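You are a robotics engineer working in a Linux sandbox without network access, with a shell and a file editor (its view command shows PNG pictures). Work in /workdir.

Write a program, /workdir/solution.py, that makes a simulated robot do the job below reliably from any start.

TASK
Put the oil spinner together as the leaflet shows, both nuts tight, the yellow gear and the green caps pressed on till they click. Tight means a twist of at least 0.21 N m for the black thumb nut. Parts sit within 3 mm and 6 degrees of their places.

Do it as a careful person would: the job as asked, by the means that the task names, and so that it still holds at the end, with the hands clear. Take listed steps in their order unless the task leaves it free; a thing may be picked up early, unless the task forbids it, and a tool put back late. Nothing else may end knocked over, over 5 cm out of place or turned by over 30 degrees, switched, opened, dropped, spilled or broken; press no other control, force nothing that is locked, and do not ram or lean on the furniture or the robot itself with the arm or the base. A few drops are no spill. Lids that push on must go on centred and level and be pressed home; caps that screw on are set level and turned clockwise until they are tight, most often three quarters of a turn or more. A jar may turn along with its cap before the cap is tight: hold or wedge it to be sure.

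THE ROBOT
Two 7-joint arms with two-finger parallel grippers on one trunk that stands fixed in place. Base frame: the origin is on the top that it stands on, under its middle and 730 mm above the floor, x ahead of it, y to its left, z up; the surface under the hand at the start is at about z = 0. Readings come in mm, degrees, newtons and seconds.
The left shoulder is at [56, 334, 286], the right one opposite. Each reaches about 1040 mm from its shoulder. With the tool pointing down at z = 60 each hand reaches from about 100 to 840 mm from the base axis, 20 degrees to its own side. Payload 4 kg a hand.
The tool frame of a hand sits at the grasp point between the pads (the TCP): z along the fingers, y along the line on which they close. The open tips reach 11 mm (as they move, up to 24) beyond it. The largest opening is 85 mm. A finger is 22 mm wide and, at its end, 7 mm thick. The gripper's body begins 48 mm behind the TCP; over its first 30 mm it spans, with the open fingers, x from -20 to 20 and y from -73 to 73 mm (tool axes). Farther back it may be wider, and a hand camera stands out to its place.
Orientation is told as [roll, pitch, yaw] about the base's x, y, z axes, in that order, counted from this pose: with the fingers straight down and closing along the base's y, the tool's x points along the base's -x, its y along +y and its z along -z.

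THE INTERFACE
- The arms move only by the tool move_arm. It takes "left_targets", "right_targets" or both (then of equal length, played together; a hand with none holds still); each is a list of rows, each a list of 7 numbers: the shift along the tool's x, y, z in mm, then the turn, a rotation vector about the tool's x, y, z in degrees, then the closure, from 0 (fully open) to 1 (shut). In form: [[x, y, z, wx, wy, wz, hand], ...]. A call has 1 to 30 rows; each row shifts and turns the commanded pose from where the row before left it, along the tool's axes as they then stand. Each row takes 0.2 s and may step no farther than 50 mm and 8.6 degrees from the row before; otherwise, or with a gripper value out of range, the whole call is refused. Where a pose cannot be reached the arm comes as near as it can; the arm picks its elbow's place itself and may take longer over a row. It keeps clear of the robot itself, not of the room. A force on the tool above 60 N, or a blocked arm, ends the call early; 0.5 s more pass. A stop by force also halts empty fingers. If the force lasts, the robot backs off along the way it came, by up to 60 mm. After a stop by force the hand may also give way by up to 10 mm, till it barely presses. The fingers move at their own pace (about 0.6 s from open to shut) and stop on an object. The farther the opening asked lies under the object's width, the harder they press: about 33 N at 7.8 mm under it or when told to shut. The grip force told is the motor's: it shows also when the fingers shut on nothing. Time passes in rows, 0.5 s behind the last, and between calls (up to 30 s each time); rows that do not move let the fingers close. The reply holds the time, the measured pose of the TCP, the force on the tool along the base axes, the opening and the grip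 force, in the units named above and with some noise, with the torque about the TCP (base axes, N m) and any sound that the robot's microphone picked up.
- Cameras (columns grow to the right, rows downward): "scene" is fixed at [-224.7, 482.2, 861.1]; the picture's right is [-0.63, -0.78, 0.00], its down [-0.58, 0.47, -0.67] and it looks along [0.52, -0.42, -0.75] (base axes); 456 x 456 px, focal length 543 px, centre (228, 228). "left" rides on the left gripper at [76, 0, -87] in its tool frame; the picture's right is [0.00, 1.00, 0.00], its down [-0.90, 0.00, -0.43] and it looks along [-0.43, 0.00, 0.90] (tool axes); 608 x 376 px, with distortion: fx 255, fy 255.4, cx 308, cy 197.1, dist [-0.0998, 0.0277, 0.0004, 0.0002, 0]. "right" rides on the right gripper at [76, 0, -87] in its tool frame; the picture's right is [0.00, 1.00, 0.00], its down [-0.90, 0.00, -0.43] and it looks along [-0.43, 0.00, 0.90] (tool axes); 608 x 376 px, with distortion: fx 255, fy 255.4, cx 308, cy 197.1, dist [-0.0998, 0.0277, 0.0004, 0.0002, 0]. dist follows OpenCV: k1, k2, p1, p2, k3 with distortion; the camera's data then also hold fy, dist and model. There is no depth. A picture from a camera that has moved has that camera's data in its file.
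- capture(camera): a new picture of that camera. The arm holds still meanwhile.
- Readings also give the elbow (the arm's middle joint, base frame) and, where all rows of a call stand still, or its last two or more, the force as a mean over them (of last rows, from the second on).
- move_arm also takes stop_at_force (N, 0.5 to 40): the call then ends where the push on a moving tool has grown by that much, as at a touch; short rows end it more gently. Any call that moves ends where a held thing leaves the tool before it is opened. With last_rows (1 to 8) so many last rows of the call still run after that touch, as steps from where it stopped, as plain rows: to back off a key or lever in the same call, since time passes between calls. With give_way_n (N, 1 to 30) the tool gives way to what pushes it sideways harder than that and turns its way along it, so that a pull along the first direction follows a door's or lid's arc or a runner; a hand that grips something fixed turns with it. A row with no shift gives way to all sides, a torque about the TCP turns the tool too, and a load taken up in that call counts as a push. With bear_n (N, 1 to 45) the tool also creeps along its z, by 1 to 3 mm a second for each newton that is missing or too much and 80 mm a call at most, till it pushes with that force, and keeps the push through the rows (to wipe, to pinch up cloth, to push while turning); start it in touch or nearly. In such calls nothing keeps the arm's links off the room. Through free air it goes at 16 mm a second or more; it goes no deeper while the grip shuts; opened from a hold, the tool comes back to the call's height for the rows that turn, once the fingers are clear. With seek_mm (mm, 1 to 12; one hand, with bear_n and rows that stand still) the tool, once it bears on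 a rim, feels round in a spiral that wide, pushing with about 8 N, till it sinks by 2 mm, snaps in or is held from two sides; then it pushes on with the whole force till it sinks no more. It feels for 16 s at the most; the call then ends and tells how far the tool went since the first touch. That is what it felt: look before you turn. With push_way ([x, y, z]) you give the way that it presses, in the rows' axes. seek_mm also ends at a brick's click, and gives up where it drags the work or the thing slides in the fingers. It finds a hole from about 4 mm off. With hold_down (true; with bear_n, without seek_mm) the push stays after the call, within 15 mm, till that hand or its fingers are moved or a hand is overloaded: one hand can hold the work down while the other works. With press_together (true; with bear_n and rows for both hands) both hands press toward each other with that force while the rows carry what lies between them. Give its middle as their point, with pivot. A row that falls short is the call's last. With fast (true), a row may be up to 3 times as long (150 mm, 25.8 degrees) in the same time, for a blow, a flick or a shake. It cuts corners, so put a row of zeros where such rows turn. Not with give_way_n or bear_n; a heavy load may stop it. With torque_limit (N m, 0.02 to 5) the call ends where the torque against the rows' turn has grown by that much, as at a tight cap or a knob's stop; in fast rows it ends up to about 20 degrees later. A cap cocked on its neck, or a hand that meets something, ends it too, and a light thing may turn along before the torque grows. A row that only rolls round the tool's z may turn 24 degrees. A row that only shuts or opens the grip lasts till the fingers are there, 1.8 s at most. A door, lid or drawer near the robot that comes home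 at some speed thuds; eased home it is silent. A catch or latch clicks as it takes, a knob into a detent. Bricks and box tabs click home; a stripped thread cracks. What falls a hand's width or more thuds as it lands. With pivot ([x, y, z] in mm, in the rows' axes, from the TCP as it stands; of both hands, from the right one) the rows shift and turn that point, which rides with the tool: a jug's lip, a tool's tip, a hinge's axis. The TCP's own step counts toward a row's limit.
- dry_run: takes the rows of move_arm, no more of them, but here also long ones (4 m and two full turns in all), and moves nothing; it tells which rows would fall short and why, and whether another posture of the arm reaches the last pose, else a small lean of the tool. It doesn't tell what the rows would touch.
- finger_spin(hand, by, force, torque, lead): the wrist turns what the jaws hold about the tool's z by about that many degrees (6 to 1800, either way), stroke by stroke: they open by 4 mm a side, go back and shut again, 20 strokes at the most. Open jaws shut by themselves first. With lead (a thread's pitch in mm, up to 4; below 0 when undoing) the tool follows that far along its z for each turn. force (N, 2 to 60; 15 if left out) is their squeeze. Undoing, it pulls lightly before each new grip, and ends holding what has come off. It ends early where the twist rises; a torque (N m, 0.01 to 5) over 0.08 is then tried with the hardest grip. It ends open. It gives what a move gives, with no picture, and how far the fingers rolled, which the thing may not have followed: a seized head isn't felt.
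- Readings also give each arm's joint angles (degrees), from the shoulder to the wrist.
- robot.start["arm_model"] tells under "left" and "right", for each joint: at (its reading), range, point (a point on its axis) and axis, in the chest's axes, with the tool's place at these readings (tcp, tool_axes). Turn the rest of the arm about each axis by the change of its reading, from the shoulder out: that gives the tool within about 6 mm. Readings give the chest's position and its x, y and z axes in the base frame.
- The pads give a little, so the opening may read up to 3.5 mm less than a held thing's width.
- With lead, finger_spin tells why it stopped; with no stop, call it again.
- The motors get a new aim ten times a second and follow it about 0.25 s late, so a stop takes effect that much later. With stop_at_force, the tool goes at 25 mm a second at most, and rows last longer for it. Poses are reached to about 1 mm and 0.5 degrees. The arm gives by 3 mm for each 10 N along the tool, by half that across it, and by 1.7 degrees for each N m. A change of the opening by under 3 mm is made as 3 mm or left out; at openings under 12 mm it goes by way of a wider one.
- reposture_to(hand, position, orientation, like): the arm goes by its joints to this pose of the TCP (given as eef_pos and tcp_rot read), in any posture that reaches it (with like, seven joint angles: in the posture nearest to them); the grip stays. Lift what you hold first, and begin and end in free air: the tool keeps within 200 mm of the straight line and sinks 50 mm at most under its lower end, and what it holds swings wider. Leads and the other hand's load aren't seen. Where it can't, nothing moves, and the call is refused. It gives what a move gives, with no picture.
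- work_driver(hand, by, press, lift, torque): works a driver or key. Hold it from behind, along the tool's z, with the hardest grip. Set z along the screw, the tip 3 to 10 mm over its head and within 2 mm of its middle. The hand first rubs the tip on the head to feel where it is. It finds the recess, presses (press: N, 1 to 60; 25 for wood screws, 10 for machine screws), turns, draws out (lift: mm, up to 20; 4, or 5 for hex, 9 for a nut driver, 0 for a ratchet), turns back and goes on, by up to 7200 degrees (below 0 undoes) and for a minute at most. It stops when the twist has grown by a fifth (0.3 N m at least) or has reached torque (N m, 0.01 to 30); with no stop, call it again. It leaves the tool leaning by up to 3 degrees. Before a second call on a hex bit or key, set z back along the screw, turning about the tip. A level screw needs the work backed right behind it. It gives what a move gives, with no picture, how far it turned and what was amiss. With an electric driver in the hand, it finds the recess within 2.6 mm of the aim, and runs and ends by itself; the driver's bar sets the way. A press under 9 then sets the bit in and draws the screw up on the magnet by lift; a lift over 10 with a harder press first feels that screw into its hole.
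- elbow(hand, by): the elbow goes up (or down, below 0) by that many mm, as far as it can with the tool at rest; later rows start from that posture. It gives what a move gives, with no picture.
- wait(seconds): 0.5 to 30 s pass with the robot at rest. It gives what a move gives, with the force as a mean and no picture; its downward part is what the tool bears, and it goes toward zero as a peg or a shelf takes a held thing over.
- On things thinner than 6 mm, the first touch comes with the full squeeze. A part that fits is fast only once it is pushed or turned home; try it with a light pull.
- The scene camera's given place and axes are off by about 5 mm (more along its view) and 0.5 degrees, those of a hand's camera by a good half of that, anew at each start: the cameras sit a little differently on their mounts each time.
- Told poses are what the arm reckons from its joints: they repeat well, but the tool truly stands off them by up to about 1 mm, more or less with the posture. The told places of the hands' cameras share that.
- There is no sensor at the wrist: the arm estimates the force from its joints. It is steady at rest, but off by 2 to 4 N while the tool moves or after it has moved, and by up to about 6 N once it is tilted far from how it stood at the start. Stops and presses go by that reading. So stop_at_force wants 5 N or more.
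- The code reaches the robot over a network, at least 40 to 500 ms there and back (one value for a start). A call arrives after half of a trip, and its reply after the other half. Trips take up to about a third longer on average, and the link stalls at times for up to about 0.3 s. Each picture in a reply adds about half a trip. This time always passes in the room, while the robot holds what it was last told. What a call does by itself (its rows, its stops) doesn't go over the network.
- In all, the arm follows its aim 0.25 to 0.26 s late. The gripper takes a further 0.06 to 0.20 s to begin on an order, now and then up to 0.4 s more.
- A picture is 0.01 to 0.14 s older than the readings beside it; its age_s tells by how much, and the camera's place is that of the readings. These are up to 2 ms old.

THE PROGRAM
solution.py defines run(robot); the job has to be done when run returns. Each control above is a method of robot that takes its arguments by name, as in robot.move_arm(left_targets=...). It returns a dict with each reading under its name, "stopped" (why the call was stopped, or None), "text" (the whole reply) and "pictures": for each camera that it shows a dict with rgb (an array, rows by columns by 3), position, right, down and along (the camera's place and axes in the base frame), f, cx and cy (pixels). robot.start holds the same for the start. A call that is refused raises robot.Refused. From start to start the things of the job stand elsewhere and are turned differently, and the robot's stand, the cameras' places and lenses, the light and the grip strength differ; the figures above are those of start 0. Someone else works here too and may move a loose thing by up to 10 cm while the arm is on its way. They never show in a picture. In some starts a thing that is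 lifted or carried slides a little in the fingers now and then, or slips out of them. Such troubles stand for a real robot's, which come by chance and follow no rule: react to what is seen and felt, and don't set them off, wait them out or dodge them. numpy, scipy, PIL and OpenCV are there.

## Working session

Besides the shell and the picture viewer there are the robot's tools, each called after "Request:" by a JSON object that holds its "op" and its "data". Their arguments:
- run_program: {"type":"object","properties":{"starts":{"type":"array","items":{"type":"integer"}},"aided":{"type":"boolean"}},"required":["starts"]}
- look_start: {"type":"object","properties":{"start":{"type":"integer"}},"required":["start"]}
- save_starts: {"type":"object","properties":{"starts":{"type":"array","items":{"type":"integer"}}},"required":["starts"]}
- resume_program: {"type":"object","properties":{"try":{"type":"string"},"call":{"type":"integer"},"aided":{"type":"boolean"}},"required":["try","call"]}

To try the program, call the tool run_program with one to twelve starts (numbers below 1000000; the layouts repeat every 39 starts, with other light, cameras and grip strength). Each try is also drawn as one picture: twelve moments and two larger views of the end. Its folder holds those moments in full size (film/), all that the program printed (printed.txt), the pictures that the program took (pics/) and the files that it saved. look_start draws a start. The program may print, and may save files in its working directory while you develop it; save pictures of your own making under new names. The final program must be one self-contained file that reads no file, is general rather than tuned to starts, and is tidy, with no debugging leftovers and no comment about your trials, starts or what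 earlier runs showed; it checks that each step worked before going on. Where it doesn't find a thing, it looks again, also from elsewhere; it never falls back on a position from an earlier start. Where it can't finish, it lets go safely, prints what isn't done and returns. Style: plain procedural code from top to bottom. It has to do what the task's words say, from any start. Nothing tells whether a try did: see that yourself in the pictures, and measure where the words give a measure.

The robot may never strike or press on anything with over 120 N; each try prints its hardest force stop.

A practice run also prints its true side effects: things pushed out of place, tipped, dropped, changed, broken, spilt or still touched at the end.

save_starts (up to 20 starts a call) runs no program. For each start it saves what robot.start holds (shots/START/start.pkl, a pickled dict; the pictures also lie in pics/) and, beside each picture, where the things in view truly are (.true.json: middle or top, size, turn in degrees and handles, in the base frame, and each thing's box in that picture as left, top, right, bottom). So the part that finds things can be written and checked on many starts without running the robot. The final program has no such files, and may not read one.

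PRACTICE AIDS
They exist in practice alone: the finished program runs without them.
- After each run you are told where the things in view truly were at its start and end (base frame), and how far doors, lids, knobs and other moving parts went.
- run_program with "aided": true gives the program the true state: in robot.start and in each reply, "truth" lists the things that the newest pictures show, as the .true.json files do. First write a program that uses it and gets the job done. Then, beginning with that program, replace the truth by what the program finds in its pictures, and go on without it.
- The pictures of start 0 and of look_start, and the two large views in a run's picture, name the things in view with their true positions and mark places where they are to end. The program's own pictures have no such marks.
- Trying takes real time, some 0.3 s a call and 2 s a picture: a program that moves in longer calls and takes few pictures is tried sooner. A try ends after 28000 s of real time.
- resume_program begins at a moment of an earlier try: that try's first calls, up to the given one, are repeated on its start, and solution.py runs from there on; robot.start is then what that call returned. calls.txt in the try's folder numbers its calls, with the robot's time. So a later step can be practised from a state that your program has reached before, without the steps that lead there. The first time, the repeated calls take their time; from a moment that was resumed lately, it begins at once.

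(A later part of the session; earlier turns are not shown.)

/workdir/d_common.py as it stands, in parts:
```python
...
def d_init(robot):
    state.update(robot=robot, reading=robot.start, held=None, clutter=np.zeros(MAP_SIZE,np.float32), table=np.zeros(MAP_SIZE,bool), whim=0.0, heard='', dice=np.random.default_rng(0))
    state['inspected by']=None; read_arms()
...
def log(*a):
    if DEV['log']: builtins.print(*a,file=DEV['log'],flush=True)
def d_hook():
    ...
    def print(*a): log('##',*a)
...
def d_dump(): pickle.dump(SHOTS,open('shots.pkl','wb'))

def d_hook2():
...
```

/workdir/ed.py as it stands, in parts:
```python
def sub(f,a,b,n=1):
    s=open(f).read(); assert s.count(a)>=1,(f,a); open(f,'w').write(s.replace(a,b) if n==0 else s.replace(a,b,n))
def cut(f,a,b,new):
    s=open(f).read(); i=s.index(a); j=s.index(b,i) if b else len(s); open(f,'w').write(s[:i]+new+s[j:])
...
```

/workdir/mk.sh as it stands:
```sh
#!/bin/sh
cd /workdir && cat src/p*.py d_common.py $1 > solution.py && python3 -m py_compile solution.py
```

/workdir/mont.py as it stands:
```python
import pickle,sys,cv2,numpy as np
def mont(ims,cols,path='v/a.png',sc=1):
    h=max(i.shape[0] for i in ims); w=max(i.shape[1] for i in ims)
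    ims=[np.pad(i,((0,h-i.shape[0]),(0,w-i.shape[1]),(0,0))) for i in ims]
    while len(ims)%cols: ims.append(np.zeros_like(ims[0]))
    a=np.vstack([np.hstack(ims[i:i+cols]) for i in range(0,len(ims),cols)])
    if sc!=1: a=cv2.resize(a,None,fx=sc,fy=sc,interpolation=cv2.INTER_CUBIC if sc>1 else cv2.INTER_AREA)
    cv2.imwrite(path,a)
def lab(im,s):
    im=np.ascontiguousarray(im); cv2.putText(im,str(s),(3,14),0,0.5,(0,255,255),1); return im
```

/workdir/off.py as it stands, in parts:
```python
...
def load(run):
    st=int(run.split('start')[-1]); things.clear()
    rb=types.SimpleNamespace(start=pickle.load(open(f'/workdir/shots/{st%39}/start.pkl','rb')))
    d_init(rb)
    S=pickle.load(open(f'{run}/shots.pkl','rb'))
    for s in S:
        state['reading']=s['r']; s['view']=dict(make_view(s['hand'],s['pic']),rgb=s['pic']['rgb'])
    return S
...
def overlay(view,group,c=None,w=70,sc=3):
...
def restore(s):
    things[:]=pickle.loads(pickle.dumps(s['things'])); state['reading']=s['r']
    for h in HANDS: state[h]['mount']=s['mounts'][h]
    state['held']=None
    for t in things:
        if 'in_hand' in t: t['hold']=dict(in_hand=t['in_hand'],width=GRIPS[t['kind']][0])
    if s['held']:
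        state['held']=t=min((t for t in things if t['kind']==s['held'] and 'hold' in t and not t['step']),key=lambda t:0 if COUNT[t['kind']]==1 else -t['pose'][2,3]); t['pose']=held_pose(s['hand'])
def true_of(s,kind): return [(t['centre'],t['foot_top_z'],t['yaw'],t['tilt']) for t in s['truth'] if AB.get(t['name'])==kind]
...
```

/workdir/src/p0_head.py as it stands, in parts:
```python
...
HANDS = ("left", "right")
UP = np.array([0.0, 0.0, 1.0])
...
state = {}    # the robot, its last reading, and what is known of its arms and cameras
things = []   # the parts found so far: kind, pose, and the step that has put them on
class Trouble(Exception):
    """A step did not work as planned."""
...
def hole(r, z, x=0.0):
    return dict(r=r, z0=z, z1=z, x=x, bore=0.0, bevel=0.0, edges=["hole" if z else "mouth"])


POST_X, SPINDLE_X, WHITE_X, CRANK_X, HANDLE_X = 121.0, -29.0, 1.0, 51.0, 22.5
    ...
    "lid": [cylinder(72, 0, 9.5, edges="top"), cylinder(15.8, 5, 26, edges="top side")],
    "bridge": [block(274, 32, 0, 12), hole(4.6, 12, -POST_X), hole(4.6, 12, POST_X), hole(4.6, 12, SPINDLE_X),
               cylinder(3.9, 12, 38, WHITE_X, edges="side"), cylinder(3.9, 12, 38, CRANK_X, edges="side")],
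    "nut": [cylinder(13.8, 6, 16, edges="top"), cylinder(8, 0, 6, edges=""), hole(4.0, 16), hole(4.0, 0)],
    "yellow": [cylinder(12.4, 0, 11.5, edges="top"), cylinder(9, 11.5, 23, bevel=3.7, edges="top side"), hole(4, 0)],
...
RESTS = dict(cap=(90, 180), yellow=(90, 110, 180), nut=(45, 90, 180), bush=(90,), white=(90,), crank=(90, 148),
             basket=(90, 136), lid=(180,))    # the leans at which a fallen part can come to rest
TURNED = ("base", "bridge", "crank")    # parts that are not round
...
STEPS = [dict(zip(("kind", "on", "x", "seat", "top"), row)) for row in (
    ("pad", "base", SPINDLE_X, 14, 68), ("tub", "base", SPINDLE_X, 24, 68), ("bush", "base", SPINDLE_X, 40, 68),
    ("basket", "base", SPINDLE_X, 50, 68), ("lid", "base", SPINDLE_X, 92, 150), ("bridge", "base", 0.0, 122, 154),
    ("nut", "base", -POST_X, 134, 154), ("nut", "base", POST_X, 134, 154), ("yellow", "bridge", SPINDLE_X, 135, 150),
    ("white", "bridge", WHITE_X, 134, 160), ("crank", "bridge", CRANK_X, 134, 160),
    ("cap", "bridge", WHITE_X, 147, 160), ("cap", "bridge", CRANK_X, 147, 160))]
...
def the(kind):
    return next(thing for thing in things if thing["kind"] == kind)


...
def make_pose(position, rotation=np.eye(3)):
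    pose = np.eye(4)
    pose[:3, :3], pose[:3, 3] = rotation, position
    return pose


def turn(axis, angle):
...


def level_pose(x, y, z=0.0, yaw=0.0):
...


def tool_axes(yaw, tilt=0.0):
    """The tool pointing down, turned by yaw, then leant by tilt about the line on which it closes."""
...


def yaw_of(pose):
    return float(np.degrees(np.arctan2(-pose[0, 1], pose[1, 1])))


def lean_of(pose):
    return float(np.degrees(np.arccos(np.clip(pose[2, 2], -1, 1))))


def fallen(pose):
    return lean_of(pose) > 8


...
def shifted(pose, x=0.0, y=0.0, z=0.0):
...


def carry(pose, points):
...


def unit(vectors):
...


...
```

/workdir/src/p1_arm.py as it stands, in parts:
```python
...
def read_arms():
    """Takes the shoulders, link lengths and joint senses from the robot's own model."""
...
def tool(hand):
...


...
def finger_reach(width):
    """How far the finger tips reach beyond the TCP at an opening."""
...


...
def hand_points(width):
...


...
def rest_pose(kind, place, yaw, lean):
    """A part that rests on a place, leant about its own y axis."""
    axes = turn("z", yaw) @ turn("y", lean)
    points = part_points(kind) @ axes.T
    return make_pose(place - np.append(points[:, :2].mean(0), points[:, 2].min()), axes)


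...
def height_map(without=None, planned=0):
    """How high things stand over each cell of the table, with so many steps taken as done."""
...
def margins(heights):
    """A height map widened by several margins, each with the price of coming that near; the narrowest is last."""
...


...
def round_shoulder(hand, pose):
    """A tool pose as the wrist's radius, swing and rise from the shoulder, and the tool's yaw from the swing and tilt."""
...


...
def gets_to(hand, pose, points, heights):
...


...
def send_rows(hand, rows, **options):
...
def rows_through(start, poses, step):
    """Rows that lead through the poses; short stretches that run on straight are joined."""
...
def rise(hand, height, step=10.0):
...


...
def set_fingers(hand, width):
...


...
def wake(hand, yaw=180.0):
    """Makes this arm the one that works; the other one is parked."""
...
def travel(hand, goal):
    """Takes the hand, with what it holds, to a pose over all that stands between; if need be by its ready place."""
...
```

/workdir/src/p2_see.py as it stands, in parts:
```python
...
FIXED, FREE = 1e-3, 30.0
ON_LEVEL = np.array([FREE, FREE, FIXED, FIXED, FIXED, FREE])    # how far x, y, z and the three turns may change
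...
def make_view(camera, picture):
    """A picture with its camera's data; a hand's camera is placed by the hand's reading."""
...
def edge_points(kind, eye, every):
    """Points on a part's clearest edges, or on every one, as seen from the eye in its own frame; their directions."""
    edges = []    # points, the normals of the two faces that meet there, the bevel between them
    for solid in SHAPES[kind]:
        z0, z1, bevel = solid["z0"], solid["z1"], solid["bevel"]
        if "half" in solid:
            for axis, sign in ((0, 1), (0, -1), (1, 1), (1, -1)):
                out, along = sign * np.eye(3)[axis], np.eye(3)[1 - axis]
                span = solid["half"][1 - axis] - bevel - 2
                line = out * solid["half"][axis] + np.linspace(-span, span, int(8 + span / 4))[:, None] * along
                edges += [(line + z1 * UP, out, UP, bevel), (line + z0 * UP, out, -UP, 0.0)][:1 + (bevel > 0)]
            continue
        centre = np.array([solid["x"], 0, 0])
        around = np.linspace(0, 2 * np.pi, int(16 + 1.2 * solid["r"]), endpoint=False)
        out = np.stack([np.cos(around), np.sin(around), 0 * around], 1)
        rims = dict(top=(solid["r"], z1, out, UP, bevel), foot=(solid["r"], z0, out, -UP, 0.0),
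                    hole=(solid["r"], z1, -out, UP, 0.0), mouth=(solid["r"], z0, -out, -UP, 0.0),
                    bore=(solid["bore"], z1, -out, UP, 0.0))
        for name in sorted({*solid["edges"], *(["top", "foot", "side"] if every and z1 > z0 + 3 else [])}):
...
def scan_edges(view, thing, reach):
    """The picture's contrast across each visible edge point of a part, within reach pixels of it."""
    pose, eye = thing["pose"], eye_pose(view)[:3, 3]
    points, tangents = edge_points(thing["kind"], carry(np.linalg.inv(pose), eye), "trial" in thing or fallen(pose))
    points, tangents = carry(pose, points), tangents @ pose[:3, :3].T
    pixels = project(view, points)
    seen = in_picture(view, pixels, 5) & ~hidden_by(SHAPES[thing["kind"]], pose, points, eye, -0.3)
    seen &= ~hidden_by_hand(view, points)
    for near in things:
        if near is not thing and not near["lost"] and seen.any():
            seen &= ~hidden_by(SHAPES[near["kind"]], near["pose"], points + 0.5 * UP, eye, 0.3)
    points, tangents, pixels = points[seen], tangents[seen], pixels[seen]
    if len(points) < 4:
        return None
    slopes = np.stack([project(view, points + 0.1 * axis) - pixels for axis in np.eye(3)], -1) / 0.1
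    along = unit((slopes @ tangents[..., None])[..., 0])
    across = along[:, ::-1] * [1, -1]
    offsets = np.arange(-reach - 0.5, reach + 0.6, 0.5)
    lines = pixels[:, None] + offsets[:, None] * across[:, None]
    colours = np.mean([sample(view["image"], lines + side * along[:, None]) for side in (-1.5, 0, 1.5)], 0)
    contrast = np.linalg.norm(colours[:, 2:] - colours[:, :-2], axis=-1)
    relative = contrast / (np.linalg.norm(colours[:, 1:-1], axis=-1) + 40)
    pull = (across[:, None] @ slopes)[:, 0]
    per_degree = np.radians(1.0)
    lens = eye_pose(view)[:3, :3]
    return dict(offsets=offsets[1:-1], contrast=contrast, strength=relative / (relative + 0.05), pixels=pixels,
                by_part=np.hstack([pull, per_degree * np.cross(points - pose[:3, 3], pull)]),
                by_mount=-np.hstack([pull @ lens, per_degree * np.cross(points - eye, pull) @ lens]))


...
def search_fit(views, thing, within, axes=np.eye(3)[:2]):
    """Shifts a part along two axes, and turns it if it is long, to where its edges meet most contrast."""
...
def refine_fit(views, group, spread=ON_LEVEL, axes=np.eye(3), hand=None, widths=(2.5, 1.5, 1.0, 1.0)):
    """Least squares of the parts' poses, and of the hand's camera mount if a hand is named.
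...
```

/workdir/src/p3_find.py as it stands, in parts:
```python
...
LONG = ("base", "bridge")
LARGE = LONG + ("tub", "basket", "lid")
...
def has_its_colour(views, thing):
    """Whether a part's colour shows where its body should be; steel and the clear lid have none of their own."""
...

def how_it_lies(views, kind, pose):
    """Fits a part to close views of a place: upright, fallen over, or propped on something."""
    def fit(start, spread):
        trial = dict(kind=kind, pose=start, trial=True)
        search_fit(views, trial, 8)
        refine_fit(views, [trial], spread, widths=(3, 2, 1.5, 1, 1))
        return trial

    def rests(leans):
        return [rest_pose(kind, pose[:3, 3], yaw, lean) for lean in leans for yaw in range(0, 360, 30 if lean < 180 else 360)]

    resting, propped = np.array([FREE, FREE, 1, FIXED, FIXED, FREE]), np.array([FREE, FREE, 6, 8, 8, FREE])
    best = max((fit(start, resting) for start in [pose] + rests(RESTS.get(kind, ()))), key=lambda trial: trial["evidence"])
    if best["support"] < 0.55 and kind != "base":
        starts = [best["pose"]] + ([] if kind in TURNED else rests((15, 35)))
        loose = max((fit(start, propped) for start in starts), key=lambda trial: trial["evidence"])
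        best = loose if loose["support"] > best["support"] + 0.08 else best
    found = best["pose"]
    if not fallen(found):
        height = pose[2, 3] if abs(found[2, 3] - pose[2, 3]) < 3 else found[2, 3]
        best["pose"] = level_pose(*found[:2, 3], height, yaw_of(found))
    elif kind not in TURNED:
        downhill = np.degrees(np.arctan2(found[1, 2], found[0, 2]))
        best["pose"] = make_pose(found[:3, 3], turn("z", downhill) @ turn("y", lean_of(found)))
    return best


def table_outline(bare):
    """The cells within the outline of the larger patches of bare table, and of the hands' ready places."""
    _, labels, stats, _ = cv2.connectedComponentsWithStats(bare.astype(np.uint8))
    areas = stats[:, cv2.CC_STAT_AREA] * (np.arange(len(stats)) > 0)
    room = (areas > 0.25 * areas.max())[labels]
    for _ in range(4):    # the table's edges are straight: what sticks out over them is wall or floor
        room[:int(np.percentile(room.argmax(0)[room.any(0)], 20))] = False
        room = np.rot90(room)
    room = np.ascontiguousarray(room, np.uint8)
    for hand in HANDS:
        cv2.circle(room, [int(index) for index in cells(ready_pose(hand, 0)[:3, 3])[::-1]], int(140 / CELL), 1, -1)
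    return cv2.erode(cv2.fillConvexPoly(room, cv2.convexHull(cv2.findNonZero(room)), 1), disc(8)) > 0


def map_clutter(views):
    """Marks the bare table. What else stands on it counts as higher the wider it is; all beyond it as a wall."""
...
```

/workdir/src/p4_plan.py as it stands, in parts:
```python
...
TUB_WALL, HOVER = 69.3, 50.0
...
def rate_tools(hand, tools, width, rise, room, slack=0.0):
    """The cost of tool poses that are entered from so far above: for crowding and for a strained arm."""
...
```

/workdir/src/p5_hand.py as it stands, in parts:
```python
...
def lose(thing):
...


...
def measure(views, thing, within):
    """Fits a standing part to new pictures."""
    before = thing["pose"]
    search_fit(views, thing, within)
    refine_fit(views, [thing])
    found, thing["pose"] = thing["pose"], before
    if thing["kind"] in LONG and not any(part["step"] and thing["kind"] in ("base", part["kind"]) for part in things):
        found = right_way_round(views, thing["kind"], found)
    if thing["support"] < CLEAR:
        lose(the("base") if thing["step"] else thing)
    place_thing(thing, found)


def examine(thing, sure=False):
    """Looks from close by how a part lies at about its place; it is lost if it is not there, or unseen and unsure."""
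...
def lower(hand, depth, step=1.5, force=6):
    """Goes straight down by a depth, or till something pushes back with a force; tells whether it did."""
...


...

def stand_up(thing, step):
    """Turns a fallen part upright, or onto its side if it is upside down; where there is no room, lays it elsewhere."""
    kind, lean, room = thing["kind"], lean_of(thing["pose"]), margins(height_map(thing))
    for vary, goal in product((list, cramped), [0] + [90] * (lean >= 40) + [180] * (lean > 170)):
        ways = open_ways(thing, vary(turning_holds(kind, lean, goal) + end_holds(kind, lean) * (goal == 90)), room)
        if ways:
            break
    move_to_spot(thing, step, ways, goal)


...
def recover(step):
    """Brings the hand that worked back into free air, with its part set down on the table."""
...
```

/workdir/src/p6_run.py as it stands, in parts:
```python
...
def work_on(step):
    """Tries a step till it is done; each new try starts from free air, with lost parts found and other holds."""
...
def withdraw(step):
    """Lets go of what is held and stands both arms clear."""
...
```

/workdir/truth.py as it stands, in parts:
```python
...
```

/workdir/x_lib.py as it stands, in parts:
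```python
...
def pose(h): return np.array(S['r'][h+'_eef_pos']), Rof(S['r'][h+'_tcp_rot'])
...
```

View /workdir/v/a.png

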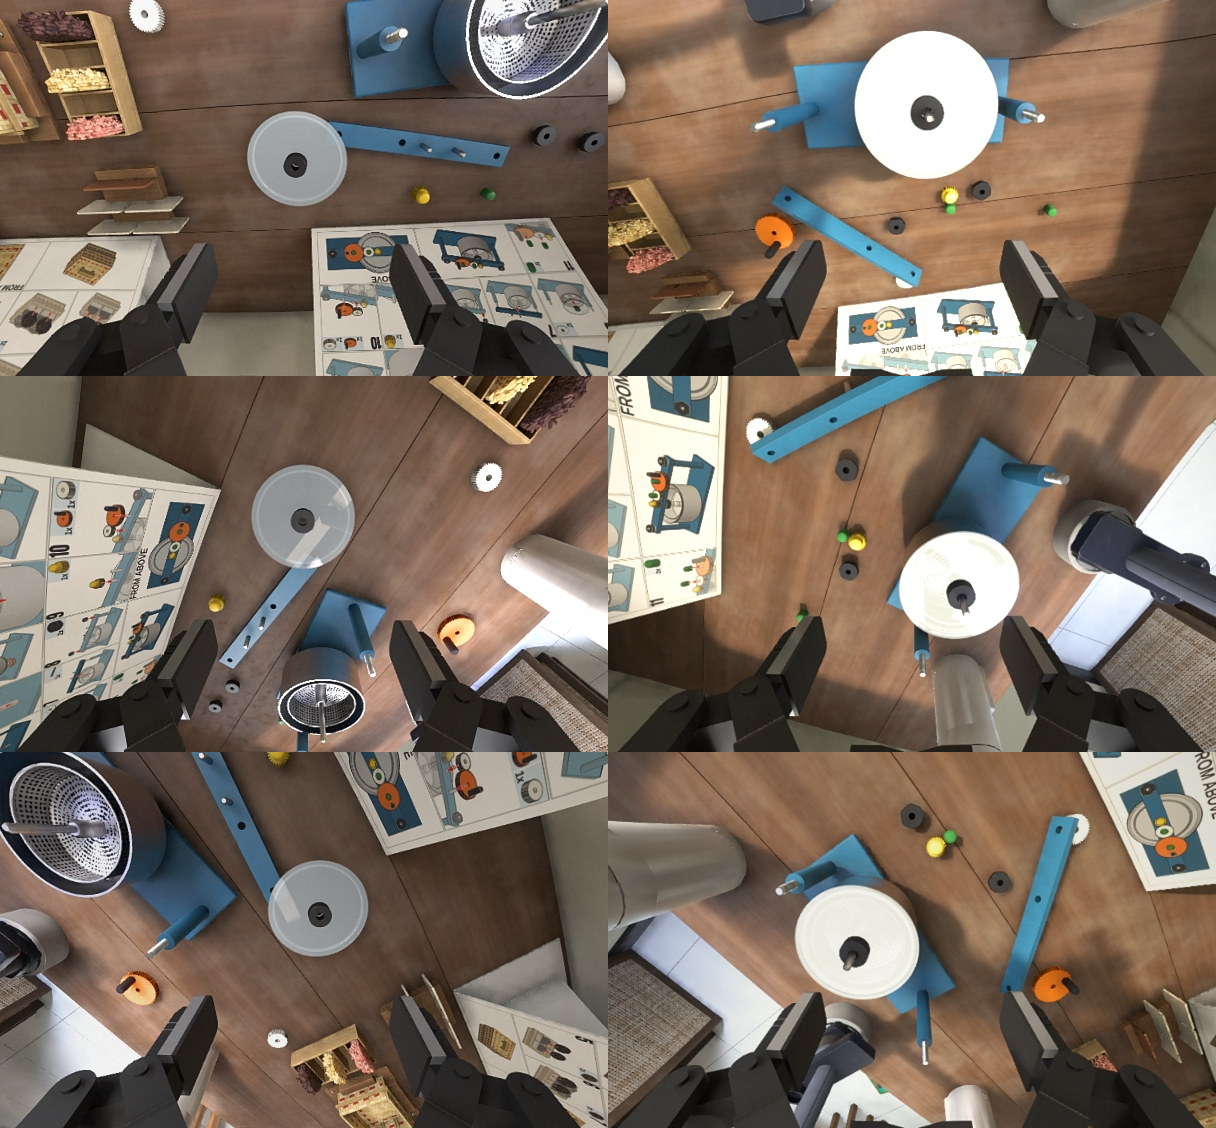

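```bash
cd /workdir && ls runs | awk -F_ '$1>=20' | wc -l; grep -H "left the tool" runs/0[23]*/log.txt | grep -v '##' | sed -E 's/F \[[^]]*\]//; s/\[.stopped in row.*//' | cut -c1-150; grep -H "slipped\|shifted" runs/0[23]*/log.txt | cut -c1-120; cat x5.py
```

```text
70
runs/023_start3/log.txt:164 t295 follow/travel l [359.9, -43.2, 51.9]  op 47.3 0.2 z=29.7 
runs/023_start6/log.txt:241 t406 follow/travel l [393.9, 200.5, 130.0]  op 0.0 23.7 z=33.9 
runs/023_start6/log.txt:928 t1825 set_fingers/take r [168.7, 7.2, 179.4]  op 8.4 0.1  
runs/023_start8/log.txt:180 t309 follow/rise l [482.8, -29.4, 56.3]  op 13.0 0.1 z=29.8 
runs/023_start8/log.txt:486 t1127 follow/travel l [307.8, -51.1, 158.1]  op 13.0 0.1 z=129.7 ['heard: thud', 'stopped in row 15 (left hand): the held 
runs/023_start8/log.txt:598 t1285 follow/travel l [399.5, -129.7, 51.8]  op 53.3 0.0 z=31.2 
runs/024_start41/log.txt:154 t246 follow/run r [202.5, -251.3, 117.3]  op 23.2 0.0 z=89.5 
runs/025_start1/log.txt:275 t513 follow/run l [350.4, -137.3, 118.7]  op 13.3 0.0 z=90.1 
runs/026_start6/log.txt:249 t434 follow/travel l [228.1, -129.6, 99.9]  op 12.0 0.0 z=74.2 
runs/026_start6/log.txt:540 t897 follow/travel r [426.1, -42.3, 86.9]  op 22.9 0.1 z=61.0 
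runs/026_start6/log.txt:666 t1264 follow/travel r [175.0, 89.4, 143.4]  op 20.4 0.0 z=114.9 
runs/026_start6/log.txt:711 t1332 set_fingers/take r [257.4, 222.1, 30.8]  op 21.2 10.3  
runs/027_start10/log.txt:133 t283 follow/rise r [166.0, -63.9, 51.9]  op 47.6 0.0 z=29.5 
runs/028_start11/log.txt:156 t357 follow/travel r [177.9, 139.2, 51.1]  op 46.7 0.0 z=25.6 
runs/029_start27/log.txt:654 t1457 follow/travel l [176.5, -188.3, 55.9]  op 24.7 0.1 z=30.8 
runs/034_start32/log.txt:374 t954 follow/travel l [328.2, 564.7, 180.6]  op 19.5 0.1 z=152.1 ['heard: thud', 'stopped in row 14 (left hand): the held 
runs/035_start34/log.txt:161 t310 follow/travel r [260.0, 57.1, 157.4]  op 0.0 31.2 z=81.3 
runs/035_start38/log.txt:450 t1199 follow/travel l [366.2, -67.5, 168.9]  op 10.8 0.0 z=140.2 ['heard: thud', 'stopped in row 15 (left hand): the held
runs/036_start146/log.txt:339 t644 follow/travel r [242.9, 99.0, 188.0]  op 23.1 0.0 z=162.1 
runs/036_start202/log.txt:570 t1355 follow/travel l [309.2, 54.5, 151.0]  op 25.6 0.0 z=125.6 
runs/036_start38/log.txt:372 t716 follow/travel l [408.3, -202.8, 127.8]  op 23.1 0.0 z=91.6 
runs/023_start6/log.txt:## green cap: the green cap has slipped from the fingers
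runs/023_start6/log.txt:## green cap: the green cap has shifted in the fingers
runs/023_start6/log.txt:## green cap: the green cap has shifted in the fingers
runs/026_start39/log.txt:## crank wheel: the crank wheel has shifted in the fingers
runs/026_start39/log.txt:## crank wheel: the crank wheel has shifted in the fingers
runs/026_start39/log.txt:## crank wheel: the crank wheel has shifted in the fingers
runs/026_start39/log.txt:## crank wheel: the crank wheel has shifted in the fingers
runs/026_start39/log.txt:## crank wheel: the crank wheel has shifted in the fingers
runs/026_start39/log.txt:## crank wheel: the crank wheel has shifted in the fingers
runs/026_start39/log.txt:## crank wheel: the crank wheel has shifted in the fingers
runs/026_start6/log.txt:## thumb nut: the thumb nut has shifted in the fingers
runs/026_start6/log.txt:## thumb nut: the thumb nut has shifted in the fingers
runs/027_start7/log.txt:## crank wheel: the crank wheel has slipped from the fingers
runs/029_start25/log.txt:## steel tub: the steel tub has slipped from the fingers
runs/034_start22/log.txt:## red pad: the gear bridge has shifted in the fingers
runs/035_start34/log.txt:## steel tub: the steel tub has shifted in the fingers
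def run(robot):
    d_hook(); d_hook2(); things.clear(); d_init(robot); state['mapped']=False
    rng=np.random.default_rng(int(abs(robot.start['left_eef_pos'][0])*10))
    try:
        find_parts()
        for thing in [t for t in things if t['kind'] in ('cap','yellow','nut','bush','white','crank')]:
            step=next(s for s in STEPS if s['kind']==thing['kind'])
            try:
                room=margins(height_map(thing))
                ways=open_ways(thing,holds(thing['kind'],(-25,25)),room)
                if not ways: continue
                h=ways[0]['hand']; calibrate(h); take(thing,ways[0])
                T=tool(h); t0=round_shoulder(h,T)[4]
                follow(h,[shifted(T,z=60)])
                G=shifted(T,z=rng.uniform(20,70))@make_pose([0,0,0],turn('y',-np.sign(t0)*rng.uniform(45,80)))
                if not reachable(h,G[None],hand_points(30),1.0)[0]: G=shifted(T,z=120)
                follow(h,[G]); let_go(h); command('wait',seconds=3)
                thing['pose']=level_pose(*thing['pose'][:2,3]); thing['lost']=True
                print('DROPPED',thing['kind'])
            except Trouble as e:
                print('dropping',e); recover(step)
            for attempt in range(4):
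                try:
                    state['whim']=attempt
                    if attempt: recover(step)
                    if thing['lost']: find_again(thing,None)
                    for _ in range(4):
                        if fallen(thing['pose']): stand_up(thing,step)
                    if not fallen(thing['pose']): print('UPRIGHT',thing['kind']); break
                except Trouble as e:
                    print(e)
            state['whim']=0
        withdraw(STEPS[0])
    except Exception as e:
        import traceback; log('CRASH',traceback.format_exc()[-900:])
    finally: d_dump()
```

```bash
cd /workdir && cp -r src src_old5 && cat ed.py && cat > e1.py <<'E'
from ed import *
sub(p0,'''basket=(90, 136), lid=(180,))    # the leans at which a fallen part can come to rest''','''basket=(90, 136), tub=(90,), bridge=(90, 115, -90, -115))    # the leans at which a fallen part comes to rest''')
sub(p0,'''hole(4.6, 12, SPINDLE_X),
''','''hole(4.6, 12, SPINDLE_X),
               hole(4.6, 0, -POST_X), hole(4.6, 0, POST_X), hole(4.6, 0, SPINDLE_X),
''')
sub(p0,'''    return lean_of(pose) > 8
''','''    return lean_of(pose) > 2.5
''')
sub(p1,'''    """A part that rests on a place, leant about its own y axis."""
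    axes = turn("z", yaw) @ turn("y", lean)''','''    """A part that rests on a place, leant about its own y axis; the bridge rolls about its length."""
    axes = turn("z", yaw) @ turn("x" if kind == "bridge" else "y", lean)''')
sub(p2,'''(line + z0 * UP, out, -UP, 0.0)][:1 + (bevel > 0)]''','''(line + z0 * UP, out, -UP, 0.0)][:1 + (every or bevel > 0)]''')
sub(p2,'''    points, tangents = edge_points(thing["kind"], carry(np.linalg.inv(pose), eye), "trial" in thing or fallen(pose))
''','''    every = "trial" in thing or lean_of(pose) > 8
    points, tangents = edge_points(thing["kind"], carry(np.linalg.inv(pose), eye), every)
''')
E
python3 e1.py; cat > t16.py <<'E'
from off import *
import time
S=load('runs/036_start146')
i=[k for k,s in enumerate(S) if s['held']=='bridge'][0]
s=S[i-1]; restore(s); b=the('bridge'); print(s['tag'],b['pose'][:3,3],true_of(s,'bridge'))
p0=b['pose'].copy()
for d in (-16,-8,0,8,16):
    b['pose']=p0@level_pose(d,0); search_fit([s['view']],b,6); refine_fit([s['view']],[b]); print(d,b['pose'][:3,3],b['support'],b['evidence'])
for k,s in enumerate(S[:i+40]): print(k,s['tag'],s['n'],s['hand'],s['r'][s['hand']+'_eef_pos'],end=' | ') if k>i else None
E
python3 t16.py
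```

```text
def sub(f,a,b,n=1):
    s=open(f).read(); assert s.count(a)>=1,(f,a); open(f,'w').write(s.replace(a,b) if n==0 else s.replace(a,b,n))
def cut(f,a,b,new):
    s=open(f).read(); i=s.index(a); j=s.index(b,i) if b else len(s); open(f,'w').write(s[:i]+new+s[j:])
p0,p1,p2,p3,p4,p5,p6=['/workdir/src/'+x for x in('p0_head.py','p1_arm.py','p2_see.py','p3_find.py','p4_plan.py','p5_hand.py','p6_run.py')]
take [404.93 104.11   0.  ] [([405.0, 111.0, 19.0], [0.0, 38.0], -90.0, 0)]
-16 [404.7  111.29   0.  ] 0.8155285534446867 52.431883268477385
-8 [404.7  111.29   0.  ] 0.8151338968862225 52.37820997652625
0 [404.66 102.15   0.  ] 0.6394519389695316 25.343684615313336
8 [404.65 102.02  -0.  ] 0.5987351235306098 20.07947970014253
16 [404.63  89.5   -0.  ] 0.4769406647490152 6.290049076368042
54 views_from 344 right [152.1, 94.2, 215.2] | 55 views_from 351 right [201.3, 87.6, 215.0] | 56 views_from 354 right [218.7, 101.4, 279.9] | 57 views_from 359 right [252.1, 75.2, 280.4] | 58 views_from 363 right [257.1, 116.4, 280.0] | 59 views_from 366 right [552.1, 47.7, 280.1] | 60 views_from 371 right [513.7, 32.4, 280.4] | 61 views_from 378 right [546.6, 6.8, 279.9] | 62 views_from 381 right [356.5, -70.2, 98.7] | 63 views_from 387 right [362.6, -29.6, 98.1] | 64 views_from 393 right [324.3, -44.0, 98.1] | 65 views_from 399 left [500.3, 199.4, 169.1] | 66 views_from 402 left [507.8, 182.3, 168.0] | 67 views_from 411 left [506.1, 216.7, 167.9] | 68 views_from 414 left [370.6, 279.7, 320.1] | 69 views_from 419 left [369.9, 281.1, 320.0] | 70 views_from 423 left [147.5, 146.2, 304.7] | 71 views_from 426 left [412.3, 117.6, 305.6] | 72 views_from 436 left [568.9, 427.9, 305.1] | 73 views_from 439 left [366.7, 430.0, 304.8] | 74 views_from 446 left [542.8, 124.7, 304.7] | 75 views_from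 452 right [370.2, -281.0, 319.8] | 76 views_from 457 right [370.3, -280.3, 320.1] | 77 views_from 460 right [427.0, -479.7, 304.5] | 78 views_from 465 right [139.7, -521.5, 305.0] | 79 views_from 468 right [139.5, -786.9, 304.8] | 80 views_from 471 right [414.1, -837.8, 304.7] | 81 views_from 479 right [140.8, -144.0, 305.0] | 82 views_from 482 right [583.3, -183.8, 304.2] | 83 views_from 491 right [564.8, -668.4, 304.8] | 84 views_from 501 right [326.2, -58.4, 98.3] | 85 views_from 510 right [339.6, -70.6, 97.7] | 86 views_from 514 right [368.1, -33.0, 97.6] | 87 views_from 519 right [521.9, 27.4, 167.8] | 88 views_from 523 right [518.6, 22.2, 168.0] | 89 views_from 532 right [526.5, -6.2, 167.9] | 90 views_from 538 left [504.9, 186.2, 168.1] | 91 views_from 541 left [509.9, 174.1, 168.0] | 92 views_from 550 left [512.3, 202.7, 168.0] | 
```

```bash
cd /workdir && cat >> src/p2_see.py <<'E'


def fit_near(views, thing, within, spread=ON_LEVEL, widths=(2.5, 1.5, 1.0, 1.0)):
    """Searches and refines a part's pose; the loose bridge, which looks much alike all along, from several places."""
    start, fits = thing["pose"], []
    for along in range(-40, 41, 10) if thing["kind"] == "bridge" and not thing.get("step") else [0]:
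        thing["pose"] = start @ level_pose(along, 0)
        search_fit(views, thing, within)
        refine_fit(views, [thing], spread, widths=widths)
        fits.append({key: thing[key] for key in ("pose", "support", "evidence")})
    thing.update(max(fits, key=lambda fit: fit["evidence"]))
E
cat > e1.py <<'E'
from ed import *
sub(p5,'''    search_fit(views, thing, within)
    refine_fit(views, [thing])
    found,''','''    fit_near(views, thing, within)
    found,''')
cut(p3,'def how_it_lies','def table_outline','''def how_it_lies(views, kind, pose):
    """Fits a part to close views of a place: upright, fallen over, or propped on something."""
    def best_fit(starts, spread):
        trials = [dict(kind=kind, pose=start, trial=True) for start in starts]
        for trial in trials:
            fit_near(views, trial, 8, np.array([FREE, FREE, *spread, FREE]), (3, 2, 1.5, 1, 1))
        return max(trials, key=lambda trial: trial["evidence"])

    def rests(leans):
        yaws = yaw_of(pose) + np.arange(0, 360, 180 if kind in LONG else 30)
        return [rest_pose(kind, pose[:3, 3], yaw, lean) for lean in leans for yaw in yaws[:1 if lean == 180 else None]]

    upright = [pose, pose @ level_pose(0, 0, 0, 180)] if kind == "bridge" else [pose]
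    best = best_fit(upright + rests(RESTS.get(kind, ())), (1, FIXED, FIXED))
    if best["support"] < (0.7 if kind in LARGE else 0.55) and kind != "base":
        loose = best_fit([best["pose"], pose] + ([] if kind in TURNED else rests((15, 35))), (6, 8, 8))
        best = loose if loose["support"] > best["support"] + 0.08 else best
    found = best["pose"]
    if lean_of(found) < (2.5 if kind in LARGE else 8):
        height = pose[2, 3] if abs(found[2, 3] - pose[2, 3]) < 3 else found[2, 3]
        best["pose"] = level_pose(*found[:2, 3], height, yaw_of(found))
    elif kind not in TURNED:
        downhill = np.degrees(np.arctan2(found[1, 2], found[0, 2]))
        best["pose"] = make_pose(found[:3, 3], turn("z", downhill) @ turn("y", lean_of(found)))
    return best


''')
E
python3 e1.py; cat > t17.py <<'E'
from off import *
import time
ims=[]
for run,kind,ns,start in (('runs/036_start146','bridge',(381,387,393),level_pose(346,-46,0,44)),('runs/036_start146','bridge',(501,510,514),level_pose(348,-48,0,44)),('runs/036_start38','lid',None,level_pose(420,-217))):
    S=load(run)
    G=[s for s in S if s['n'] in ns] if ns else S[-3:]
    restore(G[-1]); the(kind)['lost']=True
    t=time.time(); b=how_it_lies([s['view'] for s in G],kind,start)
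    print(kind,b['pose'][:3,3],'lean',lean_of(b['pose']),b['support'],b['evidence'],true_of(G[-1],kind),time.time()-t, has_its_colour([s['view'] for s in G],b))
    ims.append(np.hstack([overlay(s['view'],[b],w=200,sc=1) for s in G]))
cv2.imwrite('v/a.png',np.vstack(ims))
E
python3 t17.py
```

```text
bridge [366.65 -17.9   19.83] lean 115.00000801492507 0.652315117756145 123.82952059017285 [([379.0, -30.0, 11.0], [-12.0, 34.0], -135.0, 117)] 11.335543155670166 True
bridge [366.82 -18.    19.94] lean 115.0000085195253 0.6148639954262485 105.37247739296163 [([379.0, -30.0, 11.0], [-12.0, 34.0], -135.0, 117)] 11.862499475479126 True
lid [ 419.05 -215.68    6.54] lean 5.2171350516897625 0.7456531610085482 153.09178308914585 [([419.0, -217.0, 19.0], [-2.0, 41.0], -75.0, 5)] 1.9971959590911865 True
```

View /workdir/v/a.png

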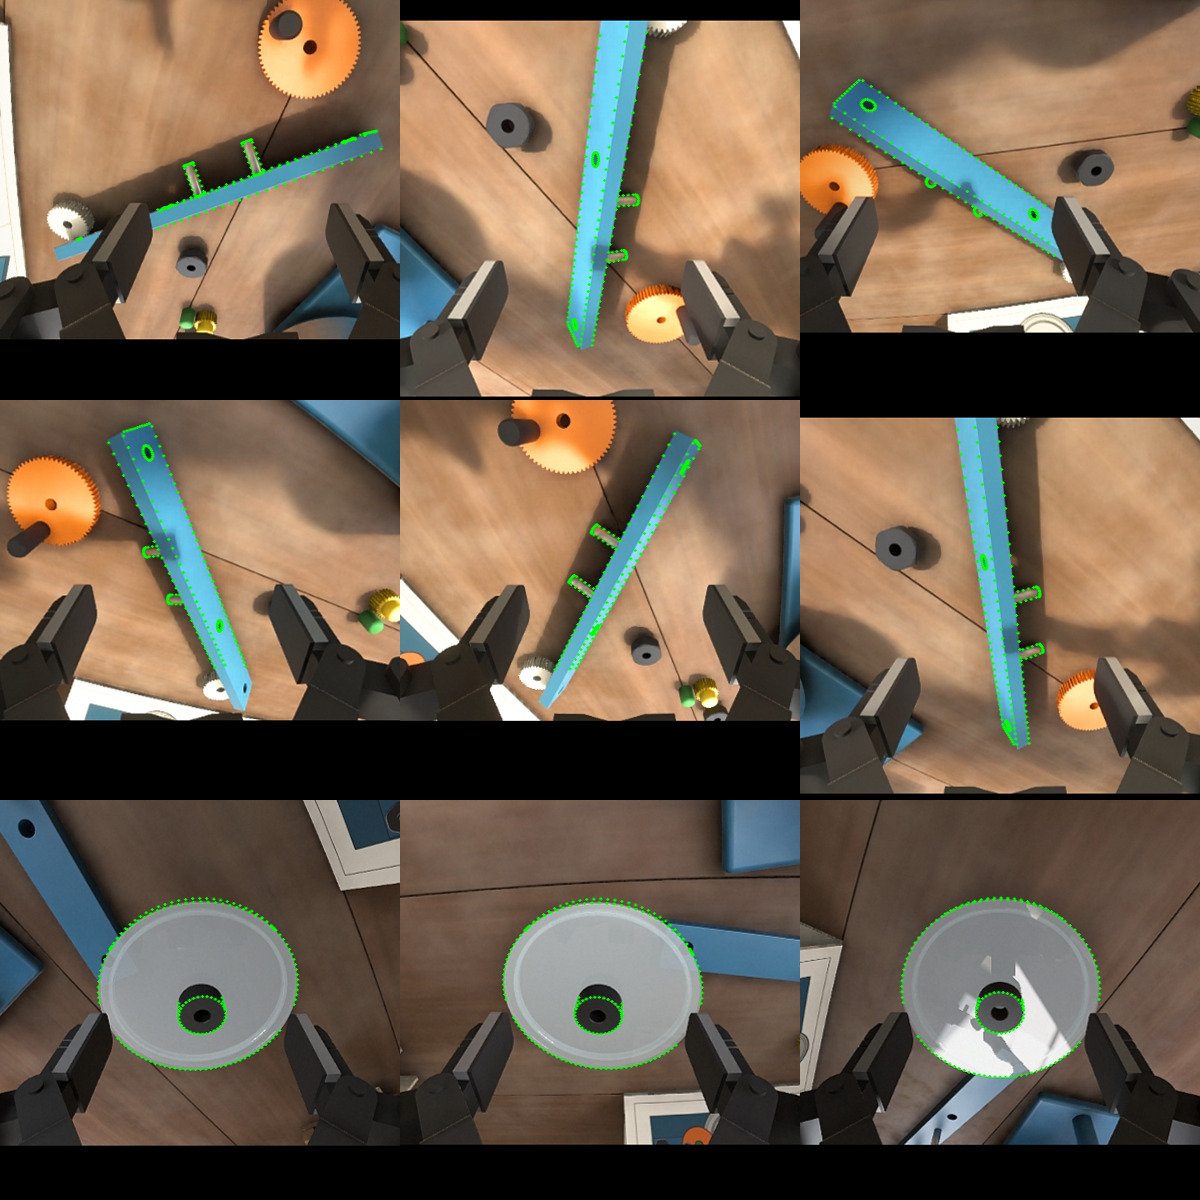

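```bash
cd /workdir && cat > e1.py <<'E'
from ed import *
sub(p5,'''def stand_up(thing, step):
    """Turns a fallen part upright, or onto its side if it is upside down; where there is no room, lays it elsewhere."""
    kind, lean, room = thing["kind"], lean_of(thing["pose"]), margins(height_map(thing))
''','''def roll_back(thing, room):
    """Tips the bridge from its side onto its underside, by a push of the shut fingers against its upper edge."""
    pose, pushes = thing["pose"], []
    ahead = unit(-pose[:3, 2] * [1, 1, 0])
    for hand, x, yaw in product(HANDS, (-25, 26, -50, 80, -80), (90, -90)):
        tips = carry(pose, [x, 16 * np.sign(pose[2, 1]), 12]) - 9 * UP
        tools = np.array([make_pose(tips + far * ahead + finger_reach(0) * UP, tool_axes(yaw_of(pose) + yaw))
                          for far in (-18, 2, 22)])
        cost = rate_tools(hand, tools, 0, HOVER, room, 1.0).max() + abs(x) / 30 + state[hand]["parked"]
        if np.isfinite(cost) and gets_to(hand, shifted(tools[0], z=HOVER), hand_points(0), height_map()):
            pushes.append((cost, hand, tools))
    if not pushes:
        raise Trouble("no hand gets at the gear bridge")
    _, hand, tools = min(pushes, key=lambda push: push[0])
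    wake(hand, round_shoulder(hand, tools[0])[3])
    set_fingers(hand, 0)
    travel(hand, shifted(tools[0], z=HOVER))
    if not lower(hand, HOVER, 5.0, 12):
        send_rows(hand, rows_through(tool(hand), tools[-1:], 3.0), stop_at_force=12)
    rise(hand, HOVER)
    thing["pose"] = level_pose(*(pose[:3, 3] + 20 * ahead)[:2], 0, yaw_of(pose))
    examine(thing)
    if thing["lost"]:
        lose(thing)


def stand_up(thing, step):
    """Turns a fallen part upright, or onto its side if it is upside down; where there is no room, lays it elsewhere."""
    kind, lean, room = thing["kind"], lean_of(thing["pose"]), margins(height_map(thing))
    if kind == "bridge" and lean >= 40:
        return roll_back(thing, room)
''')
sub(p0,'''def yaw_of(pose):
    return float(np.degrees(np.arctan2(-pose[0, 1], pose[1, 1])))
''','''def yaw_of(pose):
    """The turn about the vertical, told by the y axis, or by the x axis if that one lies much more level."""
    if abs(pose[2, 1]) > abs(pose[2, 0]) + 0.5:
        return float(np.degrees(np.arctan2(pose[1, 0], pose[0, 0])))
    return float(np.degrees(np.arctan2(-pose[0, 1], pose[1, 1])))
''')
E
python3 e1.py; cat > x7.py <<'E'
def run(robot):
    # resume from an earlier try: restores the program's state from that try's last shot
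    d_hook(); d_hook2(); things.clear(); d_init(robot)
    import glob
    S=pickle.load(open(glob.glob('/workdir/runs/'+RES[0])[0]+'/shots.pkl','rb'))
    st=pickle.load(open('/workdir/shots/%d/start.pkl'%(int(RES[0].split('start')[1])%39),'rb'))
    state['robot']=type('R',(),dict(start=st)); read_arms(); state['robot']=robot
    V=[]
    for s in S:
        if s['tag']=='views_from' and not s['things']:
            state['reading']=s['r']; V.append(make_view(s['hand'],s['pic']))
            if len(V)>1: map_clutter(V)
    things[:]=next(x for x in S if len(x['things'])>=14)['things']; map_clutter(V); del V
    s=[x for x in S if x['n']<=RES[1]][-1]; things[:]=s['things']
    for t in things:
        if t['step']: t['step']=next(x for x in STEPS if x==t['step'])
    for h in HANDS:
        state[h]['mount']=s['mounts'][h]; state[h]['calibrated']=bool(s['mounts'][h].any()); state[h]['parked']=robot.start[h+'_eef_pos'][2]>600
    state['reading']=robot.start; state['mapped']=True; del S
    left=[x for x in STEPS if not any(t['step'] is x for t in things)]
    t=next(t for t in things if t['kind']==left[0]['kind'] and not t['step'])
    t.update(lost=True,pose=level_pose(*robot.start[s['hand']+'_eef_pos'][:2],0,yaw_of(t['pose'])))
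    try:
        recover(left[0])
        while left and work_on(left[0]): left.pop(0)
        withdraw((left or STEPS)[0]); print('LEFT',len(left))
    except Exception as e:
        import traceback; log('CRASH',traceback.format_exc()[-900:])
    finally: d_dump()
E
(echo "RES=('036_start146',341)"; cat x7.py) > x8.py; ./mk.sh x8.py; sed -n 338,345p runs/036_start146/calls.txt | cut -c1-150
```

```text
338 641.9 s elbow
339 643.5 s move_arm
340 644.6 s move_arm
341 645.9 s move_arm
342 648.2 s move_arm
343 649.5 s move_arm
344 649.6 s capture
345 652.7 s move_arm
```

Request:
{"op": "resume_program", "data": {"try": "036_start146", "call": 341, "aided": true}}

```text
start 146: the program ran to its end; ended at 1964 s after 553 calls; force stops 0; side effects: none; picture: runs/037_start146/film.png
truly, at the start (base frame, mm): spinner base middle [176.0, 90.0, 77.0], turned -97.0 degrees; red rubber pad middle [133.0, -142.0, 5.0], turned -152.0 degrees; steel tub middle [249.0, 484.0, 37.0], turned 94.0 degrees; brass bush middle [248.0, -160.0, 5.0], turned -12.0 degrees; sieve basket middle [456.0, 457.0, 50.0], turned -9.0 degrees; clear lid middle [538.0, -201.0, 13.0], turned 86.0 degrees; blue gear bridge middle [405.0, 111.0, 19.0], turned -90.0 degrees; white gear middle [461.0, 64.0, 6.0], turned 179.0 degrees; orange crank wheel middle [343.0, -156.0, 23.0], turned -7.0 degrees; small yellow gear middle [299.0, 88.0, 12.0], turned -17.0 degrees; black thumb nut middle [354.0, 55.0, 8.0], turned -145.0 degrees; black thumb nut middle [312.0, 193.0, 8.0], turned -118.0 degrees; green axle cap middle [336.0, 143.0, 9.0], turned -47.0 degrees; green axle cap middle [364.0, 306.0, 9.0], turned 99.0 degrees; leaflet middle [617.0, 118.0, 133.0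], turned -86.0 degrees; short brown divider middle [432.0, -380.0, 27.0], turned -90.0 degrees
truly, at the end (base frame, mm): spinner base middle [172.0, 92.0, 77.0], turned -96.0 degrees; steel tub middle [175.0, 121.0, 61.0], turned 50.0 degrees; sieve basket middle [176.0, 120.0, 100.0], turned -88.0 degrees; clear lid middle [175.0, 120.0, 105.0], turned -147.0 degrees; blue gear bridge middle [173.0, 92.0, 141.0], turned -96.0 degrees; white gear middle [173.0, 90.0, 140.0], turned 86.0 degrees; orange crank wheel middle [167.0, 41.0, 157.0], turned -96.0 degrees; small yellow gear middle [176.0, 120.0, 147.0], turned -126.0 degrees; black thumb nut middle [185.0, 212.0, 142.0], turned -110.0 degrees; black thumb nut middle [160.0, -29.0, 142.0], turned -142.0 degrees; green axle cap middle [173.0, 91.0, 156.0], turned -103.0 degrees; green axle cap middle [168.0, 41.0, 156.0], turned 28.0 degrees
```

```bash
cd /workdir && d=runs/$(ls runs | tail -1); sed -E 's/np.float64//g' $d/log.txt | head -50 | cut -c1-220
```

```text
   INSPECT right [([172.3, 92.4], -96.09, (0.63))]
   HOME bridge False 0.0 [((0.18), [-0.2, 0.1, -0.6]), ((0.15), [-0.3, -0.2, 4.5]), ((0.16), [-0.2, 0.3, 12.0])] col 0.42 [([379.0, -30.0], -12.0, -135.0, 117)]
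LOCATE bridge 0.15 [536.0, 27.0, 0.0] -87 [([379.0, -30.0], -12.0, -135.0, 117)] [0.11, 0.11]
## LIES bridge 3 lean 115 sup 0.46 ev 20 col 0.06 [535.0, -2.0, 20.0] [([379.0, -30.0], -12.0, -135.0, 117)]
## LIES bridge 3 lean 115 sup 0.35 ev -54 col 0.49 [525.0, 151.0, 19.0] [([379.0, -30.0], -12.0, -135.0, 117)]
## LIES bridge 3 lean 115 sup 0.51 ev 50 col 1.00 [367.0, -18.0, 20.0] [([379.0, -30.0], -12.0, -135.0, 117)]
== STEP bridge
73 t812 set_fingers/roll_back l [370.8, -40.6, 98.0] F [-0.5, 0.8, 1.7] op 0.0 28.9  
75 t817 lower/roll_back l [409.3, -26.3, 45.0] F [0.0, 1.9, 2.4] op 0.0 29.0  
76 t821 roll_back/stand_up l [381.5, 1.3, 45.1] F [0.4, 1.4, 0.9] op 0.0 29.0  
## LIES bridge 3 lean 0 sup 0.60 ev 140 col 0.97 [350.0, -2.0, 0.0] [([350.0, -2.0], 0.0, -135.0, 0)]
   INSPECT left [([172.3, 92.2], -96.11, (0.57))]
TAKE bridge left cost 1.5 tilt 0 w 32 open 46.0
113 t888 lower/take l [350.3, -2.4, 28.2] F [-0.5, 1.1, 3.9] op 46.3 0.0  
118 t893 set_fingers/take l [349.6, -1.5, 25.8] F [-0.5, 1.4, 2.6] op 32.0 31.9  
     true-believed bridge [-0.3 -0.5 -0.5] tilt 0
     seen-believed [((0.68), [-0.1, -0.3, 0.0]), ((0.55), [1.3, -0.3, 3.0]), ((0.55), [0.8, -0.3, 3.4])] used [0. 0. 0.] col -1.00
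     true-believed bridge [ 0.5 -0.2  0.7] tilt 1
     seen-believed [((0.66), [-0.1, -0.1, -0.0]), ((0.62), [1.5, -0.1, 2.7]), ((0.61), [1.1, -0.1, 3.1])] used [0. 0. 0.] col -1.00
127 t911 lower/slide_on l [173.0, 91.9, 147.9] F [0.5, 0.2, -0.9] op 32.0 32.2 z=122.1 ['stopped in row 30 (left hand): FORCE']
128 t912 set_fingers/let_go l [173.0, 91.8, 147.9] F [0.1, 0.5, 1.8] op 44.5 0.0 z=122.1 
   INSPECT left [([172.2, 92.1], -96.11, (0.55))]
   HOME bridge True 122.0 [((0.61), [0.9, -0.6, -0.6]), ((0.61), [0.9, -0.6, -0.5]), ((0.19), [-0.3, 0.8, 8.7])] col 0.57 [([173.0, 92.0], 122.0, -96.0, 0)]
== STEP nut
   INSPECT right [([172.4, 92.4], -96.07, (0.67)), ([173.2, 92.2], -95.98, (0.69))]
TAKE nut right cost 1.4 tilt 0 w 30 open 44.0
160 t970 lower/take r [356.2, 53.5, 31.1] F [-0.3, -0.2, 1.4] op 44.5 0.0  
165 t975 set_fingers/take r [356.2, 53.5, 28.4] F [-0.4, -0.1, 0.4] op 29.6 38.1  
     true-believed nut [ 0.6 -0.2 -0.2] tilt 1
     seen-believed [((0.69), [0.5, -0.2, -0.5]), ((0.68), [-0.4, -0.2, 0.5]), ((0.38), [1.0, -0.1, 9.7])] used [0. 0. 0.] col -1.00
     true-believed nut [ 0.2  0.9 -0.2] tilt 1
     seen-believed [((0.68), [0.3, 0.3, -0.3]), ((0.66), [-0.6, 0.3, 0.7]), ((0.39), [1.0, 0.1, 9.9])] used [0. 0. 0.] col -1.00
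171 t988 lower/slide_on r [185.1, 211.9, 169.9] F [-0.1, 0.2, 0.5] op 29.1 37.4 z=141.5 ['stopped in row 19 (right hand): FORCE']
172 t1050 screw_down/put_on r [185.2, 211.8, 166.4] F [0.0, -0.1, 0.2] op 43.9 0.1  ['fingers rolled: 910.0', 'strokes: 6']
173 t1110 screw_down/put_on r [185.3, 212.7, 163.5] F [0.0, 0.5, 0.0] op 41.6 0.1  ['fingers rolled: 720.0', 'strokes: 5']
174 t1173 screw_down/put_on r [185.5, 212.1, 161.2] F [0.7, 1.1, -1.8] op 42.1 0.1  ['fingers rolled: 552.0', 'strokes: 6', 'stopped: the twist at the wrist rose to the torque asked for']
   INSPECT right [([172.2, 92.4], -96.04, (0.66)), ([173.0, 92.2], -95.9, (0.66))]
   HOME nut True 134.0 [((0.65), [0.2, 0.1, -0.5]), ((0.64), [0.2, -0.1, 0.0]), ((0.2), [-1.0, -0.3, 8.6])] col 0.83 [([185.0, 212.0], 134.0, -110.0, 0)]
== STEP nut
TAKE nut right cost 1.5 tilt 0 w 30 open 44.0
196 t1205 lower/take r [312.4, 192.6, 31.1] F [0.6, -0.1, 0.7] op 44.7 0.0  
201 t1210 set_fingers/take r [311.9, 193.2, 28.2] F [1.4, 0.2, -0.2] op 29.9 31.1  
     true-believed nut [-0.5  0.4  0.4] tilt 2
     seen-believed [((0.72), [0.3, -0.1, -1.0]), ((0.71), [-0.6, -0.1, 0.0]), ((0.36), [0.7, 0.0, 9.3])] used [0. 0. 0.] col -1.00
     true-believed nut [-0.5  0.3 -0.1] tilt 2
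     seen-believed [((0.72), [0.0, -0.0, -1.0]), ((0.71), [-0.8, -0.0, -0.0]), ((0.37), [0.6, 0.0, 9.1])] used [0. 0. 0.] col -1.00
210 t1226 lower/slide_on r [159.9, -27.4, 169.4] F [0.2, 1.5, -0.1] op 29.9 38.8 z=141.2 ['stopped in row 16 (right hand): FORCE']
211 t1296 screw_down/put_on r [159.9, -28.5, 165.3] F [1.1, -0.2, 0.1] op 44.7 0.1  ['fingers rolled: 930.0', 'strokes: 6']
212 t1359 screw_down/put_on r [159.5, -28.5, 162.5] F [1.4, -0.1, 0.6] op 44.7 0.1  ['fingers rolled: 720.0', 'strokes: 5']
213 t1425 screw_down/put_on r [159.5, -28.4, 159.8] F [0.1, -0.1, 0.1] op 44.7 0.1  ['fingers rolled: 552.0', 'strokes: 6', 'stopped: the twist at the wrist rose to the torque asked for']
```

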